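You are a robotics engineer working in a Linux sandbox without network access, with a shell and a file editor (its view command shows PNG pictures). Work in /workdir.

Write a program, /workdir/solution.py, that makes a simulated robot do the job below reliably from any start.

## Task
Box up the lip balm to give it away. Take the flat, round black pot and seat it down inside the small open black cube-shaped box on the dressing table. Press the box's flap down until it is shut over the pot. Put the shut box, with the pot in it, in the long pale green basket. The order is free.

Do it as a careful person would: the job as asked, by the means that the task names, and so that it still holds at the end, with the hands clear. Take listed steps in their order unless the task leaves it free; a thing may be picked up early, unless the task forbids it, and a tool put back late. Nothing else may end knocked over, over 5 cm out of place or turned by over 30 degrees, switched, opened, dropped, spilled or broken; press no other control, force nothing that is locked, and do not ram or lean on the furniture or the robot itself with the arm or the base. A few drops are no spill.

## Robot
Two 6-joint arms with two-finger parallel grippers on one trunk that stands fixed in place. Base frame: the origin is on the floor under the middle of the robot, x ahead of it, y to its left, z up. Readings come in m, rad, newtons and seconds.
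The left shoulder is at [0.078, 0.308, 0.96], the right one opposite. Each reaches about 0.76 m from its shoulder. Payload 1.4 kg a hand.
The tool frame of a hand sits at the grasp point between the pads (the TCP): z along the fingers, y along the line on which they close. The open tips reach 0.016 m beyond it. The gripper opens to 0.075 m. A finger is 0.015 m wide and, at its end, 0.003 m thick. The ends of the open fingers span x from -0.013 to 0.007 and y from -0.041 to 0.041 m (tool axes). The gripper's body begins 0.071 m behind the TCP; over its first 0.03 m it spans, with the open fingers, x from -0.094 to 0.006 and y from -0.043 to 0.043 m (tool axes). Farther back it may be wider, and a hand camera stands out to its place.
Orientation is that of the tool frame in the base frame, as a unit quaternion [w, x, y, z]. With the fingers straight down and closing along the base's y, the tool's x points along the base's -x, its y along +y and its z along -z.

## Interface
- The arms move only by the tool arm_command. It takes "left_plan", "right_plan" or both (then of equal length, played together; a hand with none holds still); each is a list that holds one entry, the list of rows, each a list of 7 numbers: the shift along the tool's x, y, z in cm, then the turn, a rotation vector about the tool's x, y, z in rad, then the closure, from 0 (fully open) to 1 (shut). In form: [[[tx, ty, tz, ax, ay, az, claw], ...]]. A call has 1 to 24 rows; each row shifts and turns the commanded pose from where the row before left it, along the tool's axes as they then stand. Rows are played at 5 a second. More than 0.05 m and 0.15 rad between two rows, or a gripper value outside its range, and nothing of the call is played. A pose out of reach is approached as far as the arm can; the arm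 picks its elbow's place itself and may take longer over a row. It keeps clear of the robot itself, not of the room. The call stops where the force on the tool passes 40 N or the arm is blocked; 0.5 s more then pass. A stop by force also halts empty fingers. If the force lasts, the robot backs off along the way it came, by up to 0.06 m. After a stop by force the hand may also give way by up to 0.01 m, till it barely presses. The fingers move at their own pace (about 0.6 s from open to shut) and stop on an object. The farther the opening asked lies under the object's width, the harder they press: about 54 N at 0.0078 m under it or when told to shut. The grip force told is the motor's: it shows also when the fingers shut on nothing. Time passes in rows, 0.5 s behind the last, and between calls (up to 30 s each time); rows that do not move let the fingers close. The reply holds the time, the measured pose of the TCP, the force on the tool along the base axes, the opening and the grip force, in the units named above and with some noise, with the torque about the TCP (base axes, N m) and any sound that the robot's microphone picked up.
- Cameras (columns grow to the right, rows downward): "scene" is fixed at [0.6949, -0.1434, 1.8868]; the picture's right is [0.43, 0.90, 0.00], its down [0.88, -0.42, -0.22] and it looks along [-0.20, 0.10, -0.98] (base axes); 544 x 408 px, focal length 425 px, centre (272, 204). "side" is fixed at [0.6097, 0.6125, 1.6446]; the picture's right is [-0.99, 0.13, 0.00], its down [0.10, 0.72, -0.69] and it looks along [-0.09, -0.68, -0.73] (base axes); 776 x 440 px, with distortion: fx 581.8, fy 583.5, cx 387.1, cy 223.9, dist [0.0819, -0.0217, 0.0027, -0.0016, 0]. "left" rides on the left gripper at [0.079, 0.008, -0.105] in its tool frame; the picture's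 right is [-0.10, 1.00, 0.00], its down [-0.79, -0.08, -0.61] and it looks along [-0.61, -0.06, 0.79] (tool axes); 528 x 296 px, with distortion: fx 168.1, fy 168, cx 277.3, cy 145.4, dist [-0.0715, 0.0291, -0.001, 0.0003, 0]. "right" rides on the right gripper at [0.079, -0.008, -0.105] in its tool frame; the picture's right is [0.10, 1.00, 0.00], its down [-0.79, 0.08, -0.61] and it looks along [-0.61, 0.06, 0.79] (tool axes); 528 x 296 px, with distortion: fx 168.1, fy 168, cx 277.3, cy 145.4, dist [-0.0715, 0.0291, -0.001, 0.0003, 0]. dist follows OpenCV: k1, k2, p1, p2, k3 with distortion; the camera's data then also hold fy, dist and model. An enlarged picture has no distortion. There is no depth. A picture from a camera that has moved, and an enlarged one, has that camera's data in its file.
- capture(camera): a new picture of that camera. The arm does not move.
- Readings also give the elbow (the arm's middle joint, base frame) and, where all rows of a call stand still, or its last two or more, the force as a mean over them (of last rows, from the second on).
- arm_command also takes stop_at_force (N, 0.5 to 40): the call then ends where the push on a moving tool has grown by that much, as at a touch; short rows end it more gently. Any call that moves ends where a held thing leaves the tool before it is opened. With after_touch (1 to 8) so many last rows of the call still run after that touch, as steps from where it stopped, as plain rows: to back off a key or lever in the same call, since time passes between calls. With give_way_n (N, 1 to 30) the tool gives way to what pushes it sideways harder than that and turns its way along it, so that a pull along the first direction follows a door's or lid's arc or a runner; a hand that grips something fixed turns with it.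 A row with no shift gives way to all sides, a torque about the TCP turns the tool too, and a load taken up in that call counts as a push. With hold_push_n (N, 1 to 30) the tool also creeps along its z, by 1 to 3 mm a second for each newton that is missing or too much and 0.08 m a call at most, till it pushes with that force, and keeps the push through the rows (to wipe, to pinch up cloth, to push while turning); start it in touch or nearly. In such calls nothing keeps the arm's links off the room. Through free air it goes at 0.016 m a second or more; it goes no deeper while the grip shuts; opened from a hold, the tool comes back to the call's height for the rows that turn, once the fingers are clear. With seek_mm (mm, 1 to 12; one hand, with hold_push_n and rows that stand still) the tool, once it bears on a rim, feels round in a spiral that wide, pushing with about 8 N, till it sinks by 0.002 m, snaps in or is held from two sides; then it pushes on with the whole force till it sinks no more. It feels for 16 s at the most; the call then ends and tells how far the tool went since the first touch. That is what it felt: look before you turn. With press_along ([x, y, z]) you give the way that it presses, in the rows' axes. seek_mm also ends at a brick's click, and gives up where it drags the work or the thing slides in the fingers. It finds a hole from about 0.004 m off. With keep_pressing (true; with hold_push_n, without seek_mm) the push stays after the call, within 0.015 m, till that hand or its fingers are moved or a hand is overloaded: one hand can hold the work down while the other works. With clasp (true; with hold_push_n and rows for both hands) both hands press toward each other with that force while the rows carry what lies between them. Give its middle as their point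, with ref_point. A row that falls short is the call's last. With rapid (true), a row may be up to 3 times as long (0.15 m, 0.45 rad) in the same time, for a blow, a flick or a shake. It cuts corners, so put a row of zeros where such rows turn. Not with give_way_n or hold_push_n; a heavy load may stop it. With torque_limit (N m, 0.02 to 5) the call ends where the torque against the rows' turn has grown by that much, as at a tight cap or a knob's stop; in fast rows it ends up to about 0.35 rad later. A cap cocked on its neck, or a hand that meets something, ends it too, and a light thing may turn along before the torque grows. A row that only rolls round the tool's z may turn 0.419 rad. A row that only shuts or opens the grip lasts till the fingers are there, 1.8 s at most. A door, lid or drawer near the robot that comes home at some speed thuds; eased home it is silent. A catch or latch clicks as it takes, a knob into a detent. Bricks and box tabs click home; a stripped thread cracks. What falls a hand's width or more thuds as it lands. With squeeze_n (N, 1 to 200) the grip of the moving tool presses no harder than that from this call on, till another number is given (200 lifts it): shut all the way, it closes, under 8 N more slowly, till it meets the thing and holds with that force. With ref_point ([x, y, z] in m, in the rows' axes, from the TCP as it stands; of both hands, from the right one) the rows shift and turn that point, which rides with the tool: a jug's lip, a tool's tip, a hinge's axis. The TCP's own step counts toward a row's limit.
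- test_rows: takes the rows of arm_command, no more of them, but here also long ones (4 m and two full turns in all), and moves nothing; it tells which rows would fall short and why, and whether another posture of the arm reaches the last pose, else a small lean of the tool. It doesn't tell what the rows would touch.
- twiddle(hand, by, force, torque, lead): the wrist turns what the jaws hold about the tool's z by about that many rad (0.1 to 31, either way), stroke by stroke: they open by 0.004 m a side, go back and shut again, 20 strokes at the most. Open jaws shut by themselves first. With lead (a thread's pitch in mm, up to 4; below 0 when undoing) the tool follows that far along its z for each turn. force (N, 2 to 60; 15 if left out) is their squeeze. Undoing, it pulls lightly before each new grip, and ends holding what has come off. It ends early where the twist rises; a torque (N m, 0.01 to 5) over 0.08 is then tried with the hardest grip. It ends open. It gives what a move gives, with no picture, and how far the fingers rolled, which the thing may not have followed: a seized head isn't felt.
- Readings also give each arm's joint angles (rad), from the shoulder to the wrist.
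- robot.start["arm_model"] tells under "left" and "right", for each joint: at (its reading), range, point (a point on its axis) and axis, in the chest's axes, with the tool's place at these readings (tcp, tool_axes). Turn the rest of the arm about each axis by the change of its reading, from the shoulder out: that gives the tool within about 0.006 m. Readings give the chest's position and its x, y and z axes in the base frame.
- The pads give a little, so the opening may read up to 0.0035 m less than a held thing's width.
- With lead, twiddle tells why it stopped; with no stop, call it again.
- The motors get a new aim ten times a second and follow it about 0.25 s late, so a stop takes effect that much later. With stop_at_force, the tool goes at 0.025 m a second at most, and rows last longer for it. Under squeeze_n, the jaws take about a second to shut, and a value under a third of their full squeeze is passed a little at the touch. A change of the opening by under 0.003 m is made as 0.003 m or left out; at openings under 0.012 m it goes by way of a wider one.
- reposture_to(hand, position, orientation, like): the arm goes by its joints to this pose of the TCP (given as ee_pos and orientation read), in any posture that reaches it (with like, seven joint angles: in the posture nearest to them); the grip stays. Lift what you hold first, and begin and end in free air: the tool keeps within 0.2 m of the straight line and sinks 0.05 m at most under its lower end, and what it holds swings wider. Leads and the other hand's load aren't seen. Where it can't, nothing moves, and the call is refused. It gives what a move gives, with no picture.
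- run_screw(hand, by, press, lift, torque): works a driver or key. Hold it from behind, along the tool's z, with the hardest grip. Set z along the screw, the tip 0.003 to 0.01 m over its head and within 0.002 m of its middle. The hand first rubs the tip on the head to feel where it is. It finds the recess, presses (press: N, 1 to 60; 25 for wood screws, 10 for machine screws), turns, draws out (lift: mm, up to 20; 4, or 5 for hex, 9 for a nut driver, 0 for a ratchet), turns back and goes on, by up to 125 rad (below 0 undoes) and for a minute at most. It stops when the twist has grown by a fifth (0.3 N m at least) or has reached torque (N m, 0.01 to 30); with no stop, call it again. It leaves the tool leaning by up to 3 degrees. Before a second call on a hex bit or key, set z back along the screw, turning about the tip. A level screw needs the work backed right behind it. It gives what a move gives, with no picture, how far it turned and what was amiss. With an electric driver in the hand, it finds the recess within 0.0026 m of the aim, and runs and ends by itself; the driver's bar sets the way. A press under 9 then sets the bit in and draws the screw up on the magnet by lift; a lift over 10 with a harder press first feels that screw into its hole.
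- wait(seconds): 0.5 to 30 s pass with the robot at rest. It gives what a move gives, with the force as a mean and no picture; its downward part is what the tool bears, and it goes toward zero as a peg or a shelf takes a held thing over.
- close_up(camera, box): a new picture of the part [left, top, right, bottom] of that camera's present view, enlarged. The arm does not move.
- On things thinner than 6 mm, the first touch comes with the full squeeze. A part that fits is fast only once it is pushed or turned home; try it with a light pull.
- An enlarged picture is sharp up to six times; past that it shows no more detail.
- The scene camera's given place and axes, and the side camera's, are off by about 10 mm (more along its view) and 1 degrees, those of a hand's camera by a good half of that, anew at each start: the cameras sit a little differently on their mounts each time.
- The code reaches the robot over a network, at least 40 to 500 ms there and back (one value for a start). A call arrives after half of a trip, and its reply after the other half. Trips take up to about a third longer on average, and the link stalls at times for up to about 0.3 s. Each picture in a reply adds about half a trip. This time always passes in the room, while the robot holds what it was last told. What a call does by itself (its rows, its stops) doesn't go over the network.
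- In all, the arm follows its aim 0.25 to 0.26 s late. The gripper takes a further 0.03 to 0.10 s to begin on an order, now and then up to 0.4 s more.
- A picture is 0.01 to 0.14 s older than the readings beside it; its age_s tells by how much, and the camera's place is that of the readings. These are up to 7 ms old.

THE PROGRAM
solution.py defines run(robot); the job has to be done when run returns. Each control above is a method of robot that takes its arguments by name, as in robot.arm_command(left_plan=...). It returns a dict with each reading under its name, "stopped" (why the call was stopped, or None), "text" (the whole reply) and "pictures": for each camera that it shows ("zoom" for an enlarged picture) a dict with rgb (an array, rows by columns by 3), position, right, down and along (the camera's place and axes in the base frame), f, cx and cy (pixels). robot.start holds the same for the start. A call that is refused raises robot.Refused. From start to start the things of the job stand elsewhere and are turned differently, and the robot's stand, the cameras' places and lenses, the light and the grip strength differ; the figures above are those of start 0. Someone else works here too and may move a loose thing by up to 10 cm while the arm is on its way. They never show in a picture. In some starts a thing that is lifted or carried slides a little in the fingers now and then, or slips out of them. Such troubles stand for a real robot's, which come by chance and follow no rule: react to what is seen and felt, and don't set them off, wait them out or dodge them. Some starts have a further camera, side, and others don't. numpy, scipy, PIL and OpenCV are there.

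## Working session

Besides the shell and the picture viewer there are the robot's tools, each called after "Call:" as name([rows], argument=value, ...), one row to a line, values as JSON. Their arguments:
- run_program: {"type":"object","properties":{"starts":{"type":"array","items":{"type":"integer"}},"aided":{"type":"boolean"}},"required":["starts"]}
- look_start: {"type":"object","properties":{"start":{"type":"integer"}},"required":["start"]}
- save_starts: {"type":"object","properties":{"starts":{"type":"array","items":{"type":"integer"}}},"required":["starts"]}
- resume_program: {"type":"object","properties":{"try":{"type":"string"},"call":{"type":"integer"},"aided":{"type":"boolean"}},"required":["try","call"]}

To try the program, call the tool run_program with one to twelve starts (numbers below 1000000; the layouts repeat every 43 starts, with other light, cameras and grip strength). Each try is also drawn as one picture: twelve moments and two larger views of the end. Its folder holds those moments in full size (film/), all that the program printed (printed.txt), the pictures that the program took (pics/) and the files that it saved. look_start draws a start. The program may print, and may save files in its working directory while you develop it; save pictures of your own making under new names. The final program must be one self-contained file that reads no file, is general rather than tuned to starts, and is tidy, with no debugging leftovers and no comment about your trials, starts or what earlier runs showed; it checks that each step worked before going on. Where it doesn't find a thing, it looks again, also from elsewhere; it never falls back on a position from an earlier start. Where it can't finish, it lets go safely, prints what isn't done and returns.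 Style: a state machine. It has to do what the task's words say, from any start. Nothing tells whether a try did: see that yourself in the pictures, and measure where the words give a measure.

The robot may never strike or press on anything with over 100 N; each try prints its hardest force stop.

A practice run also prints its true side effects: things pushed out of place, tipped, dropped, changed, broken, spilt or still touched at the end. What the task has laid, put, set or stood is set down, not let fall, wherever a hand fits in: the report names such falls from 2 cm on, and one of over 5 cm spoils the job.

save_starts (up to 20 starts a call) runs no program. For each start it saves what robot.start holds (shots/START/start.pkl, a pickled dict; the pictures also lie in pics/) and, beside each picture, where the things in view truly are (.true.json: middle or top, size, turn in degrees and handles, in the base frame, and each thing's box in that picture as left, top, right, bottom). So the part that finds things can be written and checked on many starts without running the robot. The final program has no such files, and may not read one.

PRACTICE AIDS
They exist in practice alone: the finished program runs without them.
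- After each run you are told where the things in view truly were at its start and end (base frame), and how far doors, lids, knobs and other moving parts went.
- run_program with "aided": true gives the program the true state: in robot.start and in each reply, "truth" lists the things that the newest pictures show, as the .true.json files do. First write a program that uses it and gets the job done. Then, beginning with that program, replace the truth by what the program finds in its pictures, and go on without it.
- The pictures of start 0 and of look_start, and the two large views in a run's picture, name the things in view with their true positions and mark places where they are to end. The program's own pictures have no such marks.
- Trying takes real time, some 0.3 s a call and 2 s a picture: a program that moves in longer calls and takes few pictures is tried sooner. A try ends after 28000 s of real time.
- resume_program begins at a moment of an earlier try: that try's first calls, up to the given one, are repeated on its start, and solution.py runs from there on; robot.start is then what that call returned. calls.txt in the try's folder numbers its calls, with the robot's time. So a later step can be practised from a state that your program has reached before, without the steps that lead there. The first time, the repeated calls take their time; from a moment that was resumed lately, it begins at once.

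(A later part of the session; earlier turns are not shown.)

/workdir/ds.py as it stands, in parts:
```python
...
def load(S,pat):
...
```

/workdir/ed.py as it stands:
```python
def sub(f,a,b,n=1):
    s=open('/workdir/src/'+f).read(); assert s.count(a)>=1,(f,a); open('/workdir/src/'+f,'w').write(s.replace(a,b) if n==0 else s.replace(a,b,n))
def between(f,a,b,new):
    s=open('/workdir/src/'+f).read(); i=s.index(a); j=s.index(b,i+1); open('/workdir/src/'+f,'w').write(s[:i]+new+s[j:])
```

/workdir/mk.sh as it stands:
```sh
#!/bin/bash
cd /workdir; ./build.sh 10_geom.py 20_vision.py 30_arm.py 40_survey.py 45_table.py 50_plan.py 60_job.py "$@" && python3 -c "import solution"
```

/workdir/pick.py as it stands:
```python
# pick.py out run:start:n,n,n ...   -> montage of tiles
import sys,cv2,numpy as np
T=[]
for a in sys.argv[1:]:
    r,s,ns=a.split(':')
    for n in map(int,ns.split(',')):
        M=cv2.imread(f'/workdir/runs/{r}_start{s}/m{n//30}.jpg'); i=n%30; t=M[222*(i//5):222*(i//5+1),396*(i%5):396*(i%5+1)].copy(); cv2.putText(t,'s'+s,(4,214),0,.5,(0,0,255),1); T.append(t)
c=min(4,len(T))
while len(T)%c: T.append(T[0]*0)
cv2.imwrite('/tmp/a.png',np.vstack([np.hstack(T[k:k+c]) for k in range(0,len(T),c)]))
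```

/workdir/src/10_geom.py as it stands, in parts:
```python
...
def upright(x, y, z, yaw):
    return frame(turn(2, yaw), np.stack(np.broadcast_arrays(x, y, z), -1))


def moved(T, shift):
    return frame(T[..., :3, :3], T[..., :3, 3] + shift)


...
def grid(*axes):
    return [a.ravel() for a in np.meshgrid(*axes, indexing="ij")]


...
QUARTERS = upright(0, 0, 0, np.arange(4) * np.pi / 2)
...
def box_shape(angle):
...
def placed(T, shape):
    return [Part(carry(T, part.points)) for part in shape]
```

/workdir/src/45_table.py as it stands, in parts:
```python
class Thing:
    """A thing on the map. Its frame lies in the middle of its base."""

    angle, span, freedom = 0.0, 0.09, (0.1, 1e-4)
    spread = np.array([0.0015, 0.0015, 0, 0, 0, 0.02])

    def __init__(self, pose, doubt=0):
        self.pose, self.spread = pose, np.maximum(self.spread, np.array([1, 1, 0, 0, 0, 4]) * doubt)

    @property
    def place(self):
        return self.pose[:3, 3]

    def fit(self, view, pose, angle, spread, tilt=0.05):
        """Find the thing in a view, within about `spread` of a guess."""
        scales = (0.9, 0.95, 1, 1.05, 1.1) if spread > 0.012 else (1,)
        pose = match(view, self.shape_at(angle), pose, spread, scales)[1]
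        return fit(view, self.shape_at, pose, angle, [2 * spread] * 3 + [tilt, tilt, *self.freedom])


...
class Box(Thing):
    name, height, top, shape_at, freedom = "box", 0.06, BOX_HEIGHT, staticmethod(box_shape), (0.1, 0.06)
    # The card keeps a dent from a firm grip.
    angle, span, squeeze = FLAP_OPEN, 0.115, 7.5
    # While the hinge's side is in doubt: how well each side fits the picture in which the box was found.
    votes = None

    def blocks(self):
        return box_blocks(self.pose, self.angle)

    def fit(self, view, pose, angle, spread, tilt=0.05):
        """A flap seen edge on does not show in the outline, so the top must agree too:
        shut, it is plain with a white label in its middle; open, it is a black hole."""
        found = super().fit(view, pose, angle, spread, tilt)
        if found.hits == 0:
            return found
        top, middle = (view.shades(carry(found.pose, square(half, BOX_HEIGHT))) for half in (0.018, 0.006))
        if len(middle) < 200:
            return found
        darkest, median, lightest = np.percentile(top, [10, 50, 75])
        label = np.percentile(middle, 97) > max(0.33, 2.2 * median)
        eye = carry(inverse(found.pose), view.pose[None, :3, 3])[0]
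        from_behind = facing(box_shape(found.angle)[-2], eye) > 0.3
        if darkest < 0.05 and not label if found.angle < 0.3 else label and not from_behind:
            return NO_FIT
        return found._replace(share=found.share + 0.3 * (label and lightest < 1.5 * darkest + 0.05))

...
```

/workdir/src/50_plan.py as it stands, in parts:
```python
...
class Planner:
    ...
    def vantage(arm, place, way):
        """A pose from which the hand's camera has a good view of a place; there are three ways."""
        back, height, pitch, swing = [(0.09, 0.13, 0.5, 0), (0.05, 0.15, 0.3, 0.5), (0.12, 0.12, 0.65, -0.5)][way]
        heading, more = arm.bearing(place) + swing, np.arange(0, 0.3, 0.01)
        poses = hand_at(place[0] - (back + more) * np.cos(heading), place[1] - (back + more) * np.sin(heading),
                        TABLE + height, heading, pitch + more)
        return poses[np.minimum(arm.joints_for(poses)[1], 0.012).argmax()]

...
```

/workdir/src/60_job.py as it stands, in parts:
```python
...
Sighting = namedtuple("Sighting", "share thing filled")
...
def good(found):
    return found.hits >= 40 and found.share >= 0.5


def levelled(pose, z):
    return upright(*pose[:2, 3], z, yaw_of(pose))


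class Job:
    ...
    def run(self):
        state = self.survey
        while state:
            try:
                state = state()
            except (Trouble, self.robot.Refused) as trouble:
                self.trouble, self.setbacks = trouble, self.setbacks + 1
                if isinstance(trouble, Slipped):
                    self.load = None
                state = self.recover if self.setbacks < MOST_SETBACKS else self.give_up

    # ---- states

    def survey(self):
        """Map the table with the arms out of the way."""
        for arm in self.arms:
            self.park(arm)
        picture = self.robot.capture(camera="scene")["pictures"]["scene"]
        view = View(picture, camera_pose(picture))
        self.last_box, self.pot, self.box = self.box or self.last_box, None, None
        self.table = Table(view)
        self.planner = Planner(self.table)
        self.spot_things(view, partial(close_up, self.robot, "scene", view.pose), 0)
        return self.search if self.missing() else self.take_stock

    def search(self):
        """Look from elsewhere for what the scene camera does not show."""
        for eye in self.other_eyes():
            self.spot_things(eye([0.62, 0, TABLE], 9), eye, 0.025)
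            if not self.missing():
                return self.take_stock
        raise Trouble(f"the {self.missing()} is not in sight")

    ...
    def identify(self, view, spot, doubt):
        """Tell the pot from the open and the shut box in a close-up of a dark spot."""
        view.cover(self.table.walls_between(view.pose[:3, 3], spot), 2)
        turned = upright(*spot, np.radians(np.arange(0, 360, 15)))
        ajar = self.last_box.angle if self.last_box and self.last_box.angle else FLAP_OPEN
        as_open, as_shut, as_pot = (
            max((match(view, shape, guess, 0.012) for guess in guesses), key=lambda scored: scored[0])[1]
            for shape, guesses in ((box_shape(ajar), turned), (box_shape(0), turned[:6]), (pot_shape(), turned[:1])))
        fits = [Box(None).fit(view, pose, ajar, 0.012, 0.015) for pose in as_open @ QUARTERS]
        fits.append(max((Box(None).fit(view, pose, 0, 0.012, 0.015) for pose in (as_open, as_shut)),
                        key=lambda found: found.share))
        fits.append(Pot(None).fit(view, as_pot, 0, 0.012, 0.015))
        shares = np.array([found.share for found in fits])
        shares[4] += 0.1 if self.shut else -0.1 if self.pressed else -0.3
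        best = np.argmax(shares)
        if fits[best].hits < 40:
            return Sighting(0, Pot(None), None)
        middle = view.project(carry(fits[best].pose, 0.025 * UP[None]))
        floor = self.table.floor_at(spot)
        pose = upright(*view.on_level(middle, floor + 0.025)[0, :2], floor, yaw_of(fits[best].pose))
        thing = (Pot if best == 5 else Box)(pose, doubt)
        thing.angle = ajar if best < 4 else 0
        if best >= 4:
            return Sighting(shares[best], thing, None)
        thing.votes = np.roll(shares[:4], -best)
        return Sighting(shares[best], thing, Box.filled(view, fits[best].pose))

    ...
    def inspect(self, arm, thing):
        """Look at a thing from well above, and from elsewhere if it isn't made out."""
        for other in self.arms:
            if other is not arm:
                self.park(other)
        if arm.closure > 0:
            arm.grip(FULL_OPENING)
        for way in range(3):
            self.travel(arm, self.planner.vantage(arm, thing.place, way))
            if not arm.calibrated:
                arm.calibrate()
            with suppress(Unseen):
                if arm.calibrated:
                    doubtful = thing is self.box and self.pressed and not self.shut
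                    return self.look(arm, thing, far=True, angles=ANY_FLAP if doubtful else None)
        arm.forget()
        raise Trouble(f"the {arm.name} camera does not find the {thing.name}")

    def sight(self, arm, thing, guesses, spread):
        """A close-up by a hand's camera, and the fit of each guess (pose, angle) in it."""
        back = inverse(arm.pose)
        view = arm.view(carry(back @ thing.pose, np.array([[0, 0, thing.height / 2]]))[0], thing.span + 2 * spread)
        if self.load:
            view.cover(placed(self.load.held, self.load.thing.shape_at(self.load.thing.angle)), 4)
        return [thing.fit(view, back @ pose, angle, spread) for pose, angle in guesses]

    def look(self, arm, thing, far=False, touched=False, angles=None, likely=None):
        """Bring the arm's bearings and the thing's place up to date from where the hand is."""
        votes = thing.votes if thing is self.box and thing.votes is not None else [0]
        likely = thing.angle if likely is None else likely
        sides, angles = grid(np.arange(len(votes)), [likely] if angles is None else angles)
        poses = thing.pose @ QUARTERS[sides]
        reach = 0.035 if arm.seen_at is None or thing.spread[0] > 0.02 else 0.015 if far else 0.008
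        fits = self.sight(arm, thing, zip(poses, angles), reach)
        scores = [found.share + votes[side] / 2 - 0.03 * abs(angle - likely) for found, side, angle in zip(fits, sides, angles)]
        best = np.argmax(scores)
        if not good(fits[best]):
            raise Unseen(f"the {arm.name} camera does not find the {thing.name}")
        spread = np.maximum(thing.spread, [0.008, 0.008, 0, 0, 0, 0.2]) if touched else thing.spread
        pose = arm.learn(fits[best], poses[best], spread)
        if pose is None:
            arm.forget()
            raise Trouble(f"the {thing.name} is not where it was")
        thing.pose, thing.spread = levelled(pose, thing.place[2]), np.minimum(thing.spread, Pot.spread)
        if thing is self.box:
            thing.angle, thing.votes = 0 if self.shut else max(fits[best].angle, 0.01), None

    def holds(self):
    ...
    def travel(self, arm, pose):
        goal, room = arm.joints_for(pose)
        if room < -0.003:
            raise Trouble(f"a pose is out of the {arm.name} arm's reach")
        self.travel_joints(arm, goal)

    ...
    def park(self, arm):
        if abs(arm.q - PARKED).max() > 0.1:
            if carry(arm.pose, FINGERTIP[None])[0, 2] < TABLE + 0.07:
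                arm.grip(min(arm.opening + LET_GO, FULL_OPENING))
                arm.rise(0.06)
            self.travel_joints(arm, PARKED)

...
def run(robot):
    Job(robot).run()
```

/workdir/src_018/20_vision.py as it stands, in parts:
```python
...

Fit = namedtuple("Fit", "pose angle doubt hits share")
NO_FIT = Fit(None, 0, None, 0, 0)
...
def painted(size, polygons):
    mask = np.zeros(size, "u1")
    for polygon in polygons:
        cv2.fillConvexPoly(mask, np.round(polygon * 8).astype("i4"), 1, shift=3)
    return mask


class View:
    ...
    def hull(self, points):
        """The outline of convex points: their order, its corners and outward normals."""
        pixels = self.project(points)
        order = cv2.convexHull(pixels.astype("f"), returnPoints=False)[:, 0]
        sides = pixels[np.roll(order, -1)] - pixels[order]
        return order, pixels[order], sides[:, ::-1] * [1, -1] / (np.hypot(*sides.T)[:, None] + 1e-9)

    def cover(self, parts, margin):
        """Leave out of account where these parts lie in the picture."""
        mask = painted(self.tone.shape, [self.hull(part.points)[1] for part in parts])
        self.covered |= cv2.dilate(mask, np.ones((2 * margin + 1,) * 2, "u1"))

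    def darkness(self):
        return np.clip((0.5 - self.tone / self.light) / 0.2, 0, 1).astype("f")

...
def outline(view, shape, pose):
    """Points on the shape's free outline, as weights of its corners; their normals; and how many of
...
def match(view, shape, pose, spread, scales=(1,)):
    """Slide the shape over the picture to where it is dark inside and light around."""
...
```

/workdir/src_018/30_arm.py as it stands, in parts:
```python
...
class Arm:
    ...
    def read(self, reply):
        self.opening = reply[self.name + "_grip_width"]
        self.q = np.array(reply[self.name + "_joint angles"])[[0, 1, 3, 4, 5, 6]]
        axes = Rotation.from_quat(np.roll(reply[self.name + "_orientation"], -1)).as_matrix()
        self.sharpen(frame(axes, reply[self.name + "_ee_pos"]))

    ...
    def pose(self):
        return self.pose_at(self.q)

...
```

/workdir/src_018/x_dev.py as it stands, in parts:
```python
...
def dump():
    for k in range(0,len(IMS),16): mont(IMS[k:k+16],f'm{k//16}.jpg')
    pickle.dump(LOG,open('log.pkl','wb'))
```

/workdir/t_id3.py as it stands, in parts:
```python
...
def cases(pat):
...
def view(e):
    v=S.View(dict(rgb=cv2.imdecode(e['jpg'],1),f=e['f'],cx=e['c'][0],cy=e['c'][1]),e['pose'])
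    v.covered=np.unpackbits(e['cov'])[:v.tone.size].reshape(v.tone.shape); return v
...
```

View /tmp/a.png

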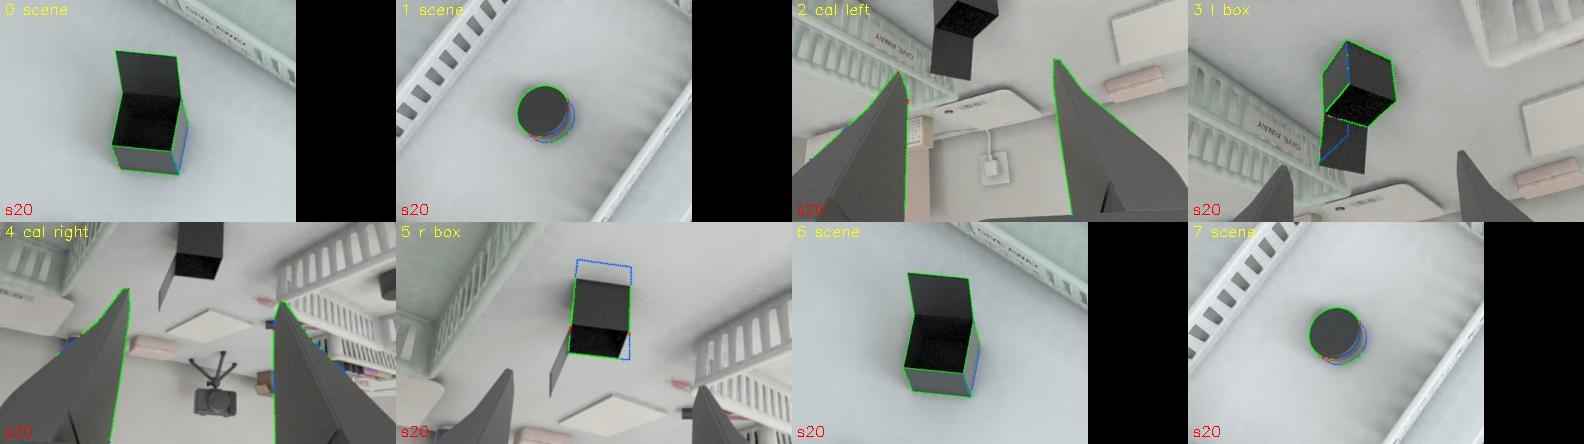

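```bash
cd /workdir && ./mk.sh && cat > t_hinge.py <<'EOF'
import sys,solution as S,ds,numpy as np,cv2,pickle
from multiprocessing import Pool
import t_id3 as T
def feats(v,pose,ang,sp,tilt):
    out=[]
    for q in S.QUARTERS:
        F=S.Box(None).fit(v,pose@q,ang,sp,tilt)
        if not F.hits: out.append((0,0,1,0)); continue
        w,n,due=S.outline(v,S.box_shape(F.angle),F.pose)
        out.append((F.share,F.hits,due,np.degrees(F.angle)))
    return out
def hand(e):
    v=T.view(e); rng=np.random.default_rng(e['n']); pose=e['fit'][0]
    if e['run']=='019_start20': pose=pose@S.QUARTERS[1]
    g=S.moved(pose,rng.normal(size=3)*.005)
    return feats(v,g,S.FLAP_OPEN,.015,.05)
def scene(c):
    e=c['e']; v=T.view(e); yaw=np.radians(e['truth']['lip balm box']['yaw']+90)
    g=S.match(v,S.box_shape(S.FLAP_OPEN),S.upright(*c['spot'],yaw),.012)[1]
    return feats(v,g,S.FLAP_OPEN,.012,.015)
if __name__=='__main__':
    E=[]; cnt={}
    for e in ds.load(S,'01[5-9]_*'):
        if e['tag'][2:]!='box' or not e['fit'] or e['fit'][4]<.5 or e['fit'][1]<1.2: continue
        if np.linalg.norm(e['fit'][0][:3,3]-e['pose'][:3,3])<.22: continue
        cnt[e['run']]=cnt.get(e['run'],0)+1
        if cnt[e['run']]<=5: del e['view']; E.append(e)
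    C=[c for c in T.cases('01[5-9]_*') if c['kind']=='box' and c['cam']=='scene']
    p=Pool(2); pickle.dump(([(e['run'],e['n']) for e in E],np.array(p.map(hand,E)),[(c['e']['run'],c['e']['n']) for c in C],np.array(p.map(scene,C))),open('/tmp/hinge.pkl','wb'))
EOF
export OMP_NUM_THREADS=1 OPENBLAS_NUM_THREADS=1; time python3 t_hinge.py; cat > /tmp/h.py <<'EOF'
import pickle,numpy as np
np.set_printoptions(precision=2,suppress=True,linewidth=200)
en,H,cn,C=pickle.load(open('/tmp/hinge.pkl','rb'))
for name,N,A in (('hand',en,H),('scene',cn,C)):
    sh,hi,due=A[...,0],A[...,1],A[...,2]; m=hi.max(1,keepdims=True)
    for k,s in dict(share=sh,hits=hi/m,mix=(sh+hi/m)/2,mix3=(sh+3*hi/m)/4,net=(hi-.5*np.maximum(due-hi,0))/m).items():
        d=s[:,0]-s[:,1:].max(1); print(name,len(d),k,(d<0).sum(),np.sort(d)[:8],np.median(d))
    s=hi/m; d=s[:,0]-s[:,1:].max(1)
    for i in np.argsort(d)[:8]: print(N[i],hi[i],due[i],sh[i])
EOF
python3 /tmp/h.py
```

```text
hand 205 share 32 [-0.2  -0.14 -0.14 -0.11 -0.1  -0.1  -0.09 -0.08] 0.1705882352941176
hand 205 hits 6 [-0.26 -0.11 -0.09 -0.06 -0.05 -0.04  0.    0.01] 0.18518518518518523
hand 205 mix 12 [-0.13 -0.11 -0.07 -0.06 -0.06 -0.03 -0.03 -0.03] 0.19457116505545635
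hand 205 mix3 8 [-0.19 -0.09 -0.09 -0.05 -0.02 -0.01 -0.01 -0.  ] 0.19678240986406026
hand 205 net 6 [-0.26 -0.11 -0.09 -0.06 -0.05 -0.04  0.02  0.03] 0.24810606060606055
('018_start14', 4) [128. 108. 173. 142.] [107.5 151.  149.5 136. ] [1.19 0.72 1.16 1.05]
('019_start21', 29) [153. 130. 126. 172.] [152.  192.5 191.  167. ] [1.01 0.68 0.66 1.03]
('018_start20', 3) [163. 179. 111. 116.] [139.  160.  157.  140.5] [1.17 1.12 0.7  0.83]
('019_start26', 21) [128. 105. 128. 136.] [138. 190. 163. 175.] [0.93 0.55 0.79 0.78]
('015_start0', 26) [192. 133. 158. 202.] [193.  192.5 156.  154.5] [1.   0.69 1.01 1.2 ]
('017_start9', 3) [159. 166. 104. 109.] [131.  151.5 150.5 133.5] [1.21 1.1  0.69 0.81]
('019_start28', 10) [120.  70. 120.  94.] [133.  170.  159.5 190. ] [0.9  0.41 0.75 0.49]
('018_start15', 32) [141. 119. 125. 140.] [136.5 191.5 186.5 172. ] [1.03 0.62 0.67 0.81]
scene 123 share 20 [-0.18 -0.17 -0.16 -0.1  -0.1  -0.08 -0.05 -0.03] 0.16132071607062382
scene 123 hits 4 [-0.21 -0.02 -0.01 -0.01  0.    0.    0.    0.  ] 0.25108225108225113
scene 123 mix 5 [-0.15 -0.09 -0.08 -0.02 -0.01  0.    0.02  0.04] 0.22957393709262253
scene 123 mix3 4 [-0.18 -0.04 -0.03 -0.01  0.    0.01  0.02  0.02] 0.24446298671707545
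scene 123 net 4 [-0.25 -0.02 -0.01 -0.01  0.    0.01  0.05  0.05] 0.26635514018691586
('019_start22', 1) [116. 146. 145. 144.] [155.5 172.  192.  170. ] [0.75 0.85 0.76 0.85]
('019_start21', 1) [161. 163. 128. 164.] [168.  190.5 214.  199. ] [0.96 0.86 0.6  0.82]
('015_start6', 1) [150. 150. 117. 152.] [163.  193.5 205.5 183.5] [0.92 0.78 0.57 0.83]
('015_start2', 1) [162. 163. 126. 162.] [190.5 191.  220.5 203. ] [0.85 0.85 0.57 0.8 ]
('018_start19', 11) [126. 126.  68. 125.] [159.5 189.5 201.5 179.5] [0.79 0.66 0.34 0.69]
('018_start16', 0) [200. 172. 179. 200.] [169.  218.  217.5 169. ] [1.18 0.79 0.83 1.18]
('015_start8', 1) [183. 183. 150. 149.] [160.5 186.  207.  211. ] [1.14 0.98 0.72 0.71]
('019_start23', 1) [152. 152. 118. 152.] [157.  177.  202.5 172. ] [0.97 0.86 0.58 0.88]
real	0m42.977s
user	1m8.072s
sys	0m2.303s
```

```bash
cd /workdir && python3 - <<'EOF'
s=open('t_hinge.py').read()
s=s.replace("out.append((0,0,1,0)); continue","out.append((0,0,1,0,0,0,0,1)); continue")
s=s.replace("out.append((F.share,F.hits,due,np.degrees(F.angle)))","""M=S.painted(v.tone.shape,[v.hull(p.points)[1] for p in S.placed(F.pose,S.box_shape(F.angle))])&(1-v.covered); r=v.tone/v.light
        out.append((F.share,F.hits,due,np.degrees(F.angle),((v.darkness()-.4)*M).sum(),(np.clip((.6-r)/.2,-1,1)*M).sum(),(np.clip((.7-r)/.2,-1,1)*M).sum(),M.sum()))""")
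open('t_hinge.py','w').write(s)
s=open('/tmp/h.py').read()
s=s.replace("for k,s in dict(","ar=[A[...,k]/A[...,7].max(1,keepdims=True) for k in(4,5,6)]\n    for k,s in dict(a4=ar[0],a5=ar[1],a6=ar[2],h4=hi/m+2*ar[0],h5=hi/m+2*ar[1],h6=hi/m+2*ar[2],").replace("s=hi/m; d=","s=hi/m+2*ar[1]; d=").replace("due[i],sh[i])","ar[1][i],A[i,:,3])")
open('/tmp/h.py','w').write(s)
EOF
export OMP_NUM_THREADS=1 OPENBLAS_NUM_THREADS=1; python3 t_hinge.py; python3 /tmp/h.py
```

```text
hand 205 a4 6 [-0.14 -0.13 -0.12 -0.01 -0.   -0.    0.01  0.01] 0.07248723016403641
hand 205 a5 4 [-0.25 -0.22 -0.2  -0.01  0.05  0.07  0.07  0.07] 0.15884018442121584
hand 205 a6 4 [-0.25 -0.22 -0.2  -0.01  0.02  0.04  0.04  0.05] 0.16394919351019066
hand 205 h4 5 [-0.53 -0.32 -0.3  -0.12 -0.02  0.07  0.1   0.12] 0.36726166148492845
hand 205 h5 4 [-0.76 -0.49 -0.48 -0.13  0.11  0.17  0.23  0.25] 0.5226764447723222
hand 205 h6 4 [-0.77 -0.49 -0.49 -0.13  0.13  0.15  0.21  0.23] 0.5252727027138011
hand 205 share 32 [-0.2  -0.14 -0.14 -0.11 -0.1  -0.1  -0.09 -0.08] 0.1705882352941176
hand 205 hits 6 [-0.26 -0.11 -0.09 -0.06 -0.05 -0.04  0.    0.01] 0.18518518518518523
hand 205 mix 12 [-0.13 -0.11 -0.07 -0.06 -0.06 -0.03 -0.03 -0.03] 0.19457116505545635
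hand 205 mix3 8 [-0.19 -0.09 -0.09 -0.05 -0.02 -0.01 -0.01 -0.  ] 0.19678240986406026
hand 205 net 6 [-0.26 -0.11 -0.09 -0.06 -0.05 -0.04  0.02  0.03] 0.24810606060606055
('018_start14', 4) [128. 108. 173. 142.] [0.59 0.29 0.84 0.71] [105.   105.   104.5  108.49]
('018_start20', 3) [163. 179. 111. 116.] [0.78 0.98 0.4  0.54] [ 96.95 105.01 105.   107.12]
('017_start9', 3) [159. 166. 104. 109.] [0.75 0.97 0.39 0.54] [ 96.33 105.04 105.   104.69]
('019_start21', 29) [153. 130. 126. 172.] [0.55 0.36 0.33 0.56] [108.74 105.   105.   105.37]
('019_start26', 21) [128. 105. 128. 136.] [0.64 0.26 0.44 0.56] [105.  105.  105.  105.6]
('018_start15', 32) [141. 119. 125. 140.] [0.63 0.3  0.53 0.55] [105.   105.   101.06 107.34]
('019_start26', 4) [113.  89.  93. 107.] [0.62 0.26 0.43 0.54] [105.   105.   105.03 106.5 ]
('017_start6', 27) [134. 110. 115. 127.] [0.63 0.3  0.39 0.54] [105.   105.   105.03 105.56]
scene 123 a4 0 [0.   0.   0.   0.   0.   0.01 0.01 0.01] 0.1464867467829442
scene 123 a5 2 [-0.08 -0.02  0.    0.    0.    0.01  0.01  0.01] 0.24553110899728803
scene 123 a6 8 [-0.11 -0.08 -0.06 -0.03 -0.02 -0.01 -0.   -0.  ] 0.17450084811050437
scene 123 h4 1 [-0.07  0.    0.01  0.02  0.02  0.03  0.03  0.03] 0.5155352558095951
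scene 123 h5 1 [-0.17  0.    0.01  0.01  0.02  0.03  0.04  0.05] 0.6836395081051565
scene 123 h6 4 [-0.36 -0.04 -0.02 -0.01  0.01  0.02  0.04  0.04] 0.6686857139509099
scene 123 share 20 [-0.18 -0.17 -0.16 -0.1  -0.1  -0.08 -0.05 -0.03] 0.16132071607062382
scene 123 hits 4 [-0.21 -0.02 -0.01 -0.01  0.    0.    0.    0.  ] 0.25108225108225113
scene 123 mix 5 [-0.15 -0.09 -0.08 -0.02 -0.01  0.    0.02  0.04] 0.22957393709262253
scene 123 mix3 4 [-0.18 -0.04 -0.03 -0.01  0.    0.01  0.02  0.02] 0.24446298671707545
scene 123 net 4 [-0.25 -0.02 -0.01 -0.01  0.    0.01  0.05  0.05] 0.26635514018691586
('019_start22', 1) [116. 146. 145. 144.] [0.69 0.67 0.52 0.54] [105.   104.96 105.03 105.  ]
('018_start16', 0) [200. 172. 179. 200.] [0.68 0.39 0.47 0.68] [105.   105.01 105.   105.  ]
('015_start6', 1) [150. 150. 117. 152.] [0.68 0.68 0.48 0.46] [105.   104.72 105.01 104.99]
('019_start23', 1) [152. 152. 118. 152.] [0.66 0.45 0.49 0.65] [105.   104.98 105.01 104.95]
('015_start8', 1) [183. 183. 150. 149.] [0.66 0.65 0.47 0.38] [105.  105.1 105.  105. ]
('019_start21', 1) [161. 163. 128. 164.] [0.63 0.49 0.43 0.6 ] [105.   105.05 104.97 105.79]
('019_start21', 27) [186. 149. 186. 185.] [0.7  0.56 0.49 0.68] [105.02 104.98 105.   105.  ]
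('019_start21', 28) [184.  59. 182. 182.] [0.71 0.56 0.5  0.69] [105.03 105.07 105.   105.  ]
```

```bash
cd /workdir && python3 - <<'EOF'
s=open('t_hinge.py').read()
s=s.replace("((v.darkness()-.4)*M).sum(),","(np.clip((.6-r)/.2,-1,1)*M*(1-B)).sum()/B.sum(),").replace("(np.clip((.7-r)/.2,-1,1)*M).sum()","(np.clip((.55-r)/.2,-1,1)*M*(1-B)).sum()/B.sum()")
s=s.replace("r=v.tone/v.light","r=v.tone/v.light; B=S.painted(v.tone.shape,[v.hull(p.points)[1] for p in S.placed(F.pose,S.box_shape(0))])")
s=s.replace("if e['run']=='019_start20': pose=pose@S.QUARTERS[1]","pose=pose@S.QUARTERS[{'019_start20':1,('018_start14',4):2,('018_start20',3):1,('017_start9',3):1}.get(e['run'] if e['run']=='019_start20' else (e['run'],e['n']),0)]")
open('t_hinge.py','w').write(s)
EOF
cat > /tmp/h.py <<'EOF'
import pickle,numpy as np
np.set_printoptions(precision=2,suppress=True,linewidth=200)
en,H,cn,C=pickle.load(open('/tmp/hinge.pkl','rb'))
for name,N,A in (('hand',en,H),('scene',cn,C)):
    sh,hi,due=A[...,0],A[...,1],A[...,2]; m=hi.max(1,keepdims=True); f=A[...,4]; g=A[...,6]
    for k,s in dict(f=f,g=g,s2=sh+2*f,s3=sh+3*f,g2=sh+2*g,g3=sh+3*g,h2=hi/m+2*f,hg2=hi/m+2*g).items():
        d=s[:,0]-s[:,1:].max(1); print(name,len(d),k,(d<0).sum(),np.sort(d)[:10],np.median(d).round(2))
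EOF
export OMP_NUM_THREADS=1 OPENBLAS_NUM_THREADS=1; python3 t_hinge.py; python3 /tmp/h.py; grep -m3 -n "miss\|  pot" runs/018_start14/out.txt runs/018_start20/out.txt runs/017_start9/out.txt | cut -c1-250
```

```text
hand 205 f 4 [-0.17 -0.16 -0.16 -0.02  0.06  0.08  0.08  0.1   0.1   0.1 ] 0.21
hand 205 g 4 [-0.19 -0.19 -0.19 -0.02  0.07  0.07  0.07  0.08  0.08  0.08] 0.21
hand 205 s2 1 [-0.06  0.3   0.31  0.31  0.33  0.37  0.38  0.38  0.39  0.41] 0.66
hand 205 s3 1 [-0.07  0.13  0.14  0.17  0.44  0.49  0.51  0.56  0.56  0.57] 0.86
hand 205 g2 1 [-0.06  0.25  0.26  0.29  0.31  0.35  0.37  0.38  0.4   0.4 ] 0.65
hand 205 g3 1 [-0.07  0.06  0.08  0.1   0.45  0.47  0.5   0.56  0.56  0.57] 0.85
hand 205 h2 1 [-0.14  0.17  0.17  0.18  0.2   0.23  0.3   0.33  0.34  0.34] 0.65
hand 205 hg2 1 [-0.14  0.13  0.13  0.14  0.15  0.23  0.29  0.31  0.32  0.33] 0.65
scene 123 f 3 [-0.11 -0.08 -0.    0.    0.    0.    0.    0.01  0.01  0.01] 0.33
scene 123 g 2 [-0.07 -0.06  0.    0.    0.01  0.01  0.01  0.01  0.02  0.02] 0.33
scene 123 s2 3 [-0.13 -0.12 -0.03  0.    0.02  0.07  0.07  0.09  0.14  0.14] 0.72
scene 123 s3 3 [-0.1  -0.09 -0.09  0.    0.01  0.09  0.09  0.1   0.15  0.16] 1.02
scene 123 g2 2 [-0.14 -0.13  0.01  0.06  0.07  0.09  0.1   0.13  0.14  0.14] 0.74
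scene 123 g3 2 [-0.12 -0.1   0.01  0.02  0.08  0.09  0.15  0.16  0.16  0.18] 1.03
scene 123 h2 1 [-0.13  0.    0.01  0.01  0.03  0.04  0.05  0.06  0.07  0.1 ] 0.88
scene 123 hg2 1 [-0.01  0.01  0.02  0.04  0.04  0.05  0.05  0.06  0.11  0.11] 0.88
runs/018_start14/out.txt:6:  pot [631.6 249.4 752. ] box (array([626.6,  47.7, 750. ]), 45, 105, array([122.5,  81.1,  80.6,  84.4])) packed False shut False | pot=([0.63, 0.25, 0.764], -90.0, 0) box=([0.625, 0.05, 0.77], -45.0, 0) flap=105.0
runs/018_start14/out.txt:10:      miss [-0.1  4.2 -5.6  1.7  0.8 -2. ] yaw 45
runs/018_start14/out.txt:13:      miss [2.1 5.4 1.7 1.  0.4 1.6] yaw 45
runs/018_start20/out.txt:5:  pot [604.8 263.9 752. ] box (array([688.9,  38.5, 750. ]), -64, 105, array([123.2,  71.9, 116.2, 111.2])) packed False shut False | pot=([0.58, 0.25, 0.764], -90.0, 0) box=([0.666, 0.024, 0.77], -153.0, 0) flap=105.0
runs/018_start20/out.txt:9:      miss [ -0.6 -30.6  -7.6  -3.5   0.8  -0.2] yaw -64
runs/018_start20/out.txt:12:      miss [  0.6 -21.1   7.3   1.5   0.2  -1.7] yaw -64
runs/017_start9/out.txt:5:  pot [635.  202.7 752. ] box (array([669.3, -57.5, 750. ]), -8, 105, array([115.8,  91.5,  99. ,  91. ])) packed False shut False | pot=([0.63, 0.2, 0.764], -90.0, 0) box=([0.666, -0.059, 0.77], -98.0, 0) flap=105.0
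runs/017_start9/out.txt:9:      miss [-2.9  4.4  2.6  1.8  0.8 -1.3] yaw -8
runs/017_start9/out.txt:12:      miss [ 10.3 -16.8  23.3  -1.6  -2.8   2.1] yaw -8
```

```bash
cd /workdir && cat > /tmp/e.py <<'EOF'
from ed import *
sub('20_vision.py','Fit = namedtuple("Fit", "pose angle doubt hits share")','Fit = namedtuple("Fit", "pose angle doubt hits share flap", defaults=[0])')
sub('20_vision.py','''    def cover(self, parts, margin):
        """Leave out of account where these parts lie in the picture."""
        mask = painted(self.tone.shape, [self.hull(part.points)[1] for part in parts])
        self.covered |= cv2.dilate(mask, np.ones((2 * margin + 1,) * 2, "u1"))
''','''    def mask(self, parts):
        return painted(self.tone.shape, [self.hull(part.points)[1] for part in parts])

    def cover(self, parts, margin):
        """Leave out of account where these parts lie in the picture."""
        self.covered |= cv2.dilate(self.mask(parts), np.ones((2 * margin + 1,) * 2, "u1"))
''')
sub('45_table.py','''        """A flap seen edge on does not show in the outline, so the top must agree too:
        shut, it is plain with a white label in its middle; open, it is a black hole."""
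        found = super().fit(view, pose, angle, spread, tilt)
        if found.hits == 0:
            return found
''','''        """Also tells how much dark the flap accounts for. Seen edge on, it does not show, so the top
        must agree too: shut, it is plain with a white label in its middle; open, it is a black hole."""
        found = super().fit(view, pose, angle, spread, tilt)
        if found.hits == 0:
            return found
        whole, body = (view.mask(placed(found.pose, box_shape(a))) for a in (found.angle, 0))
        dark = np.clip((0.57 - view.tone / view.light) / 0.2, -1, 1)
        found = found._replace(flap=dark[whole > (body | view.covered)].sum() / max(body.sum(), 1))
''')
sub('60_job.py','''def levelled(''','''def merits(fits):
    return np.array([found.share + 2 * found.flap for found in fits])


def levelled(''')
between('60_job.py','        shares = np.array([found.share for found in fits])','        if fits[best].hits < 40:','''        favour = np.eye(6)[4] * (0.1 if self.shut else -0.1 if self.pressed else -0.3)
        best = np.argmax(merits(fits) + favour)
        share = fits[best].share + favour[best]
''')
sub('60_job.py','''            return Sighting(shares[best], thing, None)
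        thing.votes = np.roll(shares[:4], -best)
        return Sighting(shares[best], thing, Box.filled''','''            return Sighting(share, thing, None)
        thing.votes = np.roll(merits(fits[:4]), -best) / 2
        return Sighting(share, thing, Box.filled''')
between('60_job.py','        votes = thing.votes if thing is self.box and','        if not good(fits[best]):','''        votes = np.zeros(1) if thing.votes is None else thing.votes
        likely = thing.angle if likely is None else likely
        sides, angles = grid(np.arange(len(votes)), [likely] if angles is None else angles)
        poses = thing.pose @ QUARTERS[sides]
        reach = 0.035 if arm.seen_at is None or thing.spread[0] > 0.02 else 0.015 if far else 0.008
        fits = self.sight(arm, thing, zip(poses, angles), reach)
        scores = merits(fits) + votes[sides] - 0.03 * abs(angles - likely)
        best = np.argmax(scores)
''')
sub('60_job.py','''            thing.angle, thing.votes = 0 if self.shut else max(fits[best].angle, 0.01), None
''','''            thing.angle = 0 if self.shut else max(fits[best].angle, 0.01)
            votes = np.roll(scores.reshape(len(votes), -1).max(1), -sides[best])
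            thing.votes = votes if (votes[1:] > votes[0] - 0.5).any() else None
''')
sub('60_job.py','''                self.park(arm)
        return self.survey

    def choose''','''                self.park(arm)
        self.box.votes = None
        return self.survey

    def choose''')
sub('60_job.py','''                if isinstance(trouble, Slipped):
                    self.load = None
''','''                if isinstance(trouble, Slipped):
                    self.load = None
                if isinstance(trouble, Unseen):
                    self.box.votes = np.zeros(4)
''')
sub('60_job.py','''        for way in range(3):
            self.travel(arm, self.planner.vantage(arm, thing.place, way))''','''        for way in np.roll(range(3), -(self.setbacks // 2)):
            self.travel(arm, self.planner.vantage(arm, thing.place, way))''')
sub('45_table.py','''    # While the hinge's side is in doubt: how well each side fits the picture in which the box was found.
    votes = None
''','')
sub('45_table.py','''    spread = np.array([0.0015, 0.0015, 0, 0, 0, 0.02])

    def __init__''','''    spread = np.array([0.0015, 0.0015, 0, 0, 0, 0.02])
    # While it is in doubt which way it faces: how well each quarter turn fits the pictures so far.
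    votes = None

    def __init__''')
EOF
python3 /tmp/e.py && ./mk.sh && export OMP_NUM_THREADS=1 OPENBLAS_NUM_THREADS=1 && python3 t_id3.py '01[7-9]_*' ; awk '/^FETCH_POT/{c++} c==1' runs/019_start22/out.txt | cut -c1-200 | grep -v "^    #" | head -80
```

```text
017_start10 101 hand other box 0.59 yaw 0 None False
017_start10 103 hand other box 0.59 yaw 0 None False
017_start9 47 side other box0 0.59 yaw 0 None False
017_start9 48 side basket box0 0.55 yaw 5 None True
017_start9 50 side basket pot 0.00 yaw 0 None True
018_start17 59 side basket box 0.36 yaw 5 None True
018_start17 63 hand basket pot 0.00 yaw 0 None True
019_start28 27 scene pot box 0.99 yaw 0 True True
('hand', 'basket') 2 [0.   0.   1.69 1.69] t 0.3
('hand', 'box') 6 [0.76 0.76 0.97 1.19] t 0.4
('hand', 'other') 15 [0.   0.   0.   0.59] t 0.3
('scene', 'basket') 24 [0.93 1.01 1.35 1.66] t 0.3
('scene', 'box') 95 [0.77 0.98 1.17 1.52] t 0.3
('scene', 'other') 29 [0.   0.   0.   0.35] t 0.4
('scene', 'pot') 31 [0.85 0.91 1.03 1.16] t 0.3
('scene', 'shut') 23 [1.22 1.37 1.44 1.66] t 0.3
('side', 'basket') 6 [0.   0.   0.84 1.41] t 0.4
('side', 'box') 1 [0.94 0.94 0.94 0.94] t 0.4
('side', 'other') 8 [0.   0.   0.   0.59] t 0.4
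('side', 'pot') 4 [0.81 0.81 0.88 0.89] t 0.4
FETCH_POT t=89 real=173 left 4.2 w=0.037
      miss [ 1.2  1.6 -1.   0.2  0.3  0.4] yaw -94
      miss [ 0.   5.  -3.8  0.2 -0.8  0. ] yaw -0
  take pot p55 sw10 tip [-1.5  0.1 12. ]
      miss [-0.7 -0.8  1.3  0.1  0.3 -0. ] yaw -0
      settle True [-0.9  1.4  1.1] calls 0
      slid [-3.2  0.1  1.5 -0.6  0.4 -0. ] tip [ 1.1 -0.2 10.9] pitch 55 w 36.4 pot=([0.677, 0.15, 0.817], -90.0, 3) box=([0.597, -0.05, 0.77], 177.0, 0) flap=105.1
SEAT_POT t=122 real=236 
  over_box p55 sw-40 hinge rel -21
      slid [ 7.6  0.1  1.4 -0.6 -8.2 -0.2] tip [-5.1 -0.4 10.4] pitch 47 w 36.4 pot=([0.6, -0.046, 0.881], -158.0, 5) box=([0.597, -0.05, 0.77], 177.0, 0) flap=105.1
  over_box p47 sw-30 hinge rel -31
      miss [ 4.2 -1.7  3.2  0.5 -0.1 -0.2] yaw -93
  over_box p47 sw-30 hinge rel -31
      miss [ 0.  -0.3 -0.2  0.2 -0.3  0.1] yaw -93
      settle False [ 0.6  0.5 -0.4] calls 4
      miss [-0.1  0.  -0.2  0.2 -0.3  0. ] yaw -93
      settle True [ 0.7  0.7 -0.3] calls 0
      dip 20.7 lead 17 [ 0.2  1.3 39.7] False
      dip 3.9 lead 14 [ 1.6  2.  39.4] False
      dip 3.3 lead 18 [ 1.6  2.5 39.4] False
      dip 3.2 lead 21 [ 1.5  2.6 39.3] False
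      lowered False [ 1.7  3.3 38.3] box moved [-0.6 -1.  -0.6  0.1 -1.   0.6] pot=([0.595, -0.045, 0.8], -148.0, 8) box=([0.596, -0.05, 0.77], 178.0, 1) flap=105.2
  over_box p47 sw-41 hinge rel -21
      slid [ 1.   0.7 -0.1 -0.4 -0.4 -0. ] tip [-6.  -1.2 10.5] pitch 47 w 36.4 pot=([0.591, -0.046, 0.883], -158.0, 6) box=([0.593, -0.049, 0.77], 178.0, 0) flap=105.2
  over_box p47 sw-30 hinge rel -31
      miss [ 0.1 -4.1  0.3  0.   0.1  0.8] yaw -93
  over_box p47 sw-41 hinge rel -20
      miss [-2.6  1.2 -0.6  0.3 -0.4  0.1] yaw -92
      settle False [0.2 0.5 0.4] calls 4
      miss [ 1.2 -0.6  0.1  0.2 -0.4 -0.1] yaw -92
      settle False [-0.5 -0.6  0.1] calls 1
      miss [ 0.3 -0.2 -0.3  0.1 -0.4 -0. ] yaw -92
      settle False [-0.5 -0.4  1.5] calls 3
      miss [ 0.1  0.2 -0.1  0.1 -0.2  0. ] yaw -92
      settle True [-0.7 -0.3  1.6] calls 0
      dip 22.3 lead 20 [ 0.2  0.3 40.6] False
      dip 5.4 lead 23 [ 0.1  0.5 38. ] False
      lowered False [ 1.2  5.  38.2] box moved [-0.3 -2.1 -0.3 -0.1 -0.5 -0.5] pot=([0.591, -0.043, 0.8], -158.0, 8) box=([0.59, -0.049, 0.77], 178.0, 0) flap=105.2
  over_box p47 sw-41 hinge rel -20
      slid [ 0.2  0.  -0.   0.  -0.1  0. ] tip [-6.2 -1.2 10.6] pitch 47 w 36.4 pot=([0.584, -0.042, 0.877], -158.0, 6) box=([0.588, -0.048, 0.77], 179.0, 0) flap=105.2
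  over_box p47 sw-41 hinge rel -20
      miss [-1.1 -4.3  0.3 -0.1  0.5  0.4] yaw -92
  over_box p47 sw-41 hinge rel -19
      miss [-1.8  0.5 -0.   0.1 -0.3  0.1] yaw -92
      settle False [-0.3 -0.2 -0.5] calls 2
      miss [ 1.2 -0.5 -0.   0.2 -0.4 -0.1] yaw -92
      settle False [ 0.4 -0.4  0.1] calls 1
      miss [ 0.6 -0.2 -0.3  0.1 -0.4  0. ] yaw -92
      settle False [ 0.2 -0.1 -0.5] calls 1
      miss [ 0.6  0.1  0.3  0.2 -0.4 -0.1] yaw -92
      settle True [ 0.  -0.5 -0.6] calls 0
      dip 18.4 lead 20 [-0.8  0.3 40.4] False
      dip 5.2 lead 24 [-0.5  0.6 40. ] False
      dip 4.3 lead 27 [-0.9  1.2 39.7] False
      dip 3.8 lead 26 [-0.7  0.9 37.1] False
      lowered False [ 0.8  4.4 38.9] box moved [-0.2 -2.3 -0.8  0.2 -0.5  0.5] pot=([0.586, -0.041, 0.801], -158.0, 8) box=([0.586, -0.048, 0.77], 179.0, 0) flap=105.2
  over_box p47 sw-41 hinge rel -19
      slid [-0.2 -0.   0.   0.1  0.1 -0. ] tip [-5.9 -1.1 10.5] pitch 47 w 36.4 pot=([0.583, -0.041, 0.884], -158.0, 6) box=([0.581, -0.045, 0.77], -178.0, 0) flap=105.2
  over_box p47 sw-41 hinge rel -19
      miss [-4.  -5.5  0.  -0.1  0.2  3.8] yaw -92
  over_box p47 sw-41 hinge rel -16
      miss [ 0.3 -1.  -0.4  0.2 -0.5  0.1] yaw -88
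      settle False [-1.5 -1.3  0.6] calls 5
      miss [ 0.8  0.7  0.3  0.4 -0.7  0.1] yaw -88
      settle False [-0.   0.5  0.1] calls 2
      miss [ 1.3 -1.4 -0.4  0.2 -0.5 -0. ] yaw -88
      settle False [ 0.7 -0.6  0.2] calls 1
      miss [ 0.5  0.1  0.1  0.2 -0.4  0. ] yaw -88
      settle True [ 0.6 -0.9  0.3] calls 0
      dip 20.6 lead 18 [-0.7  1.1 38.1] False
      lowered False [ 1.4  4.5 38.6] box moved [-0.5 -1.2 -0.6  0.1 -0.   0.6] pot=([0.58, -0.039, 0.8], -158.0, 7) box=([0.58, -0.045, 0.77], -177.0, 0) flap=105.2
  !! Trouble in seat_pot: the pot does not go into the box
RECOVER t=247 real=567 
  set_down [688.4 156.9 752. ] p47 sw11 cost 0.0 tilt 0
  let_go at [687.1 155.8 753. ] in box [-189.8  105.4    3. ]
SURVEY t=260 real=596 
    filled 0.063
  pot [682.5 149.9 752. ] box (array([582.5, -35.4, 750. ]), -86, 106, array([132.3,  65.3,  94.6, 106.8])) packed False shut False | pot=([0.674, 0.143, 0.764], -88.0, 0) box=([0.577, -0.044, 0.77], 
CHOOSE t=268 real=613 
```

```bash
cd /workdir && grep -n "held" runs/019_start22/out.txt | cut -c1-150; python3 - <<'EOF'
import re,subprocess
ns=[re.search(r'#(\d+)',l).group(1) for l in open('/workdir/runs/019_start22/out.txt') if re.search(r'#\d+ held',l)]
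subprocess.run(['python3','pick.py','019:22:'+','.join(ns[1:9])])
EOF
```

```text
30:    #13 held 0.43 0.44 0.92 1.00 0.84 hits 75 fl 105 sd [0.8 0.7 0.7]
50:    #20 held 0.82 0.83 0.82 0.86 0.82 hits 113 fl 0 sd [0.3 0.2 0.3]
54:    #21 held 0.73 0.86 0.52 0.84 0.77 hits 108 fl 0 sd [1.  0.2 0.2]
73:    #26 held 0.81 0.79 0.82 0.78 0.80 hits 111 fl 0 sd [0.3 0.3 0.2]
96:    #33 held 0.81 0.79 0.80 0.19 0.79 hits 108 fl 0 sd [0.8 0.1 0.1]
121:    #40 held 0.81 0.79 0.81 0.16 0.54 hits 108 fl 0 sd [0.7 0.1 0.1]
162:    #53 held 0.73 0.72 0.72 0.48 0.70 hits 99 fl 0 sd [0.7 0.1 0.2]
166:    #54 held 0.82 0.82 0.83 0.69 0.61 hits 111 fl 0 sd [0.9 0.1 0.1]
224:    #73 held 1.02 0.88 1.00 0.87 0.60 hits 137 fl -1 sd [0.3 0.5 0.2]
228:    #75 held 0.87 0.78 0.86 0.69 0.85 hits 109 fl 5 sd [0.3 0.5 0.3]
```

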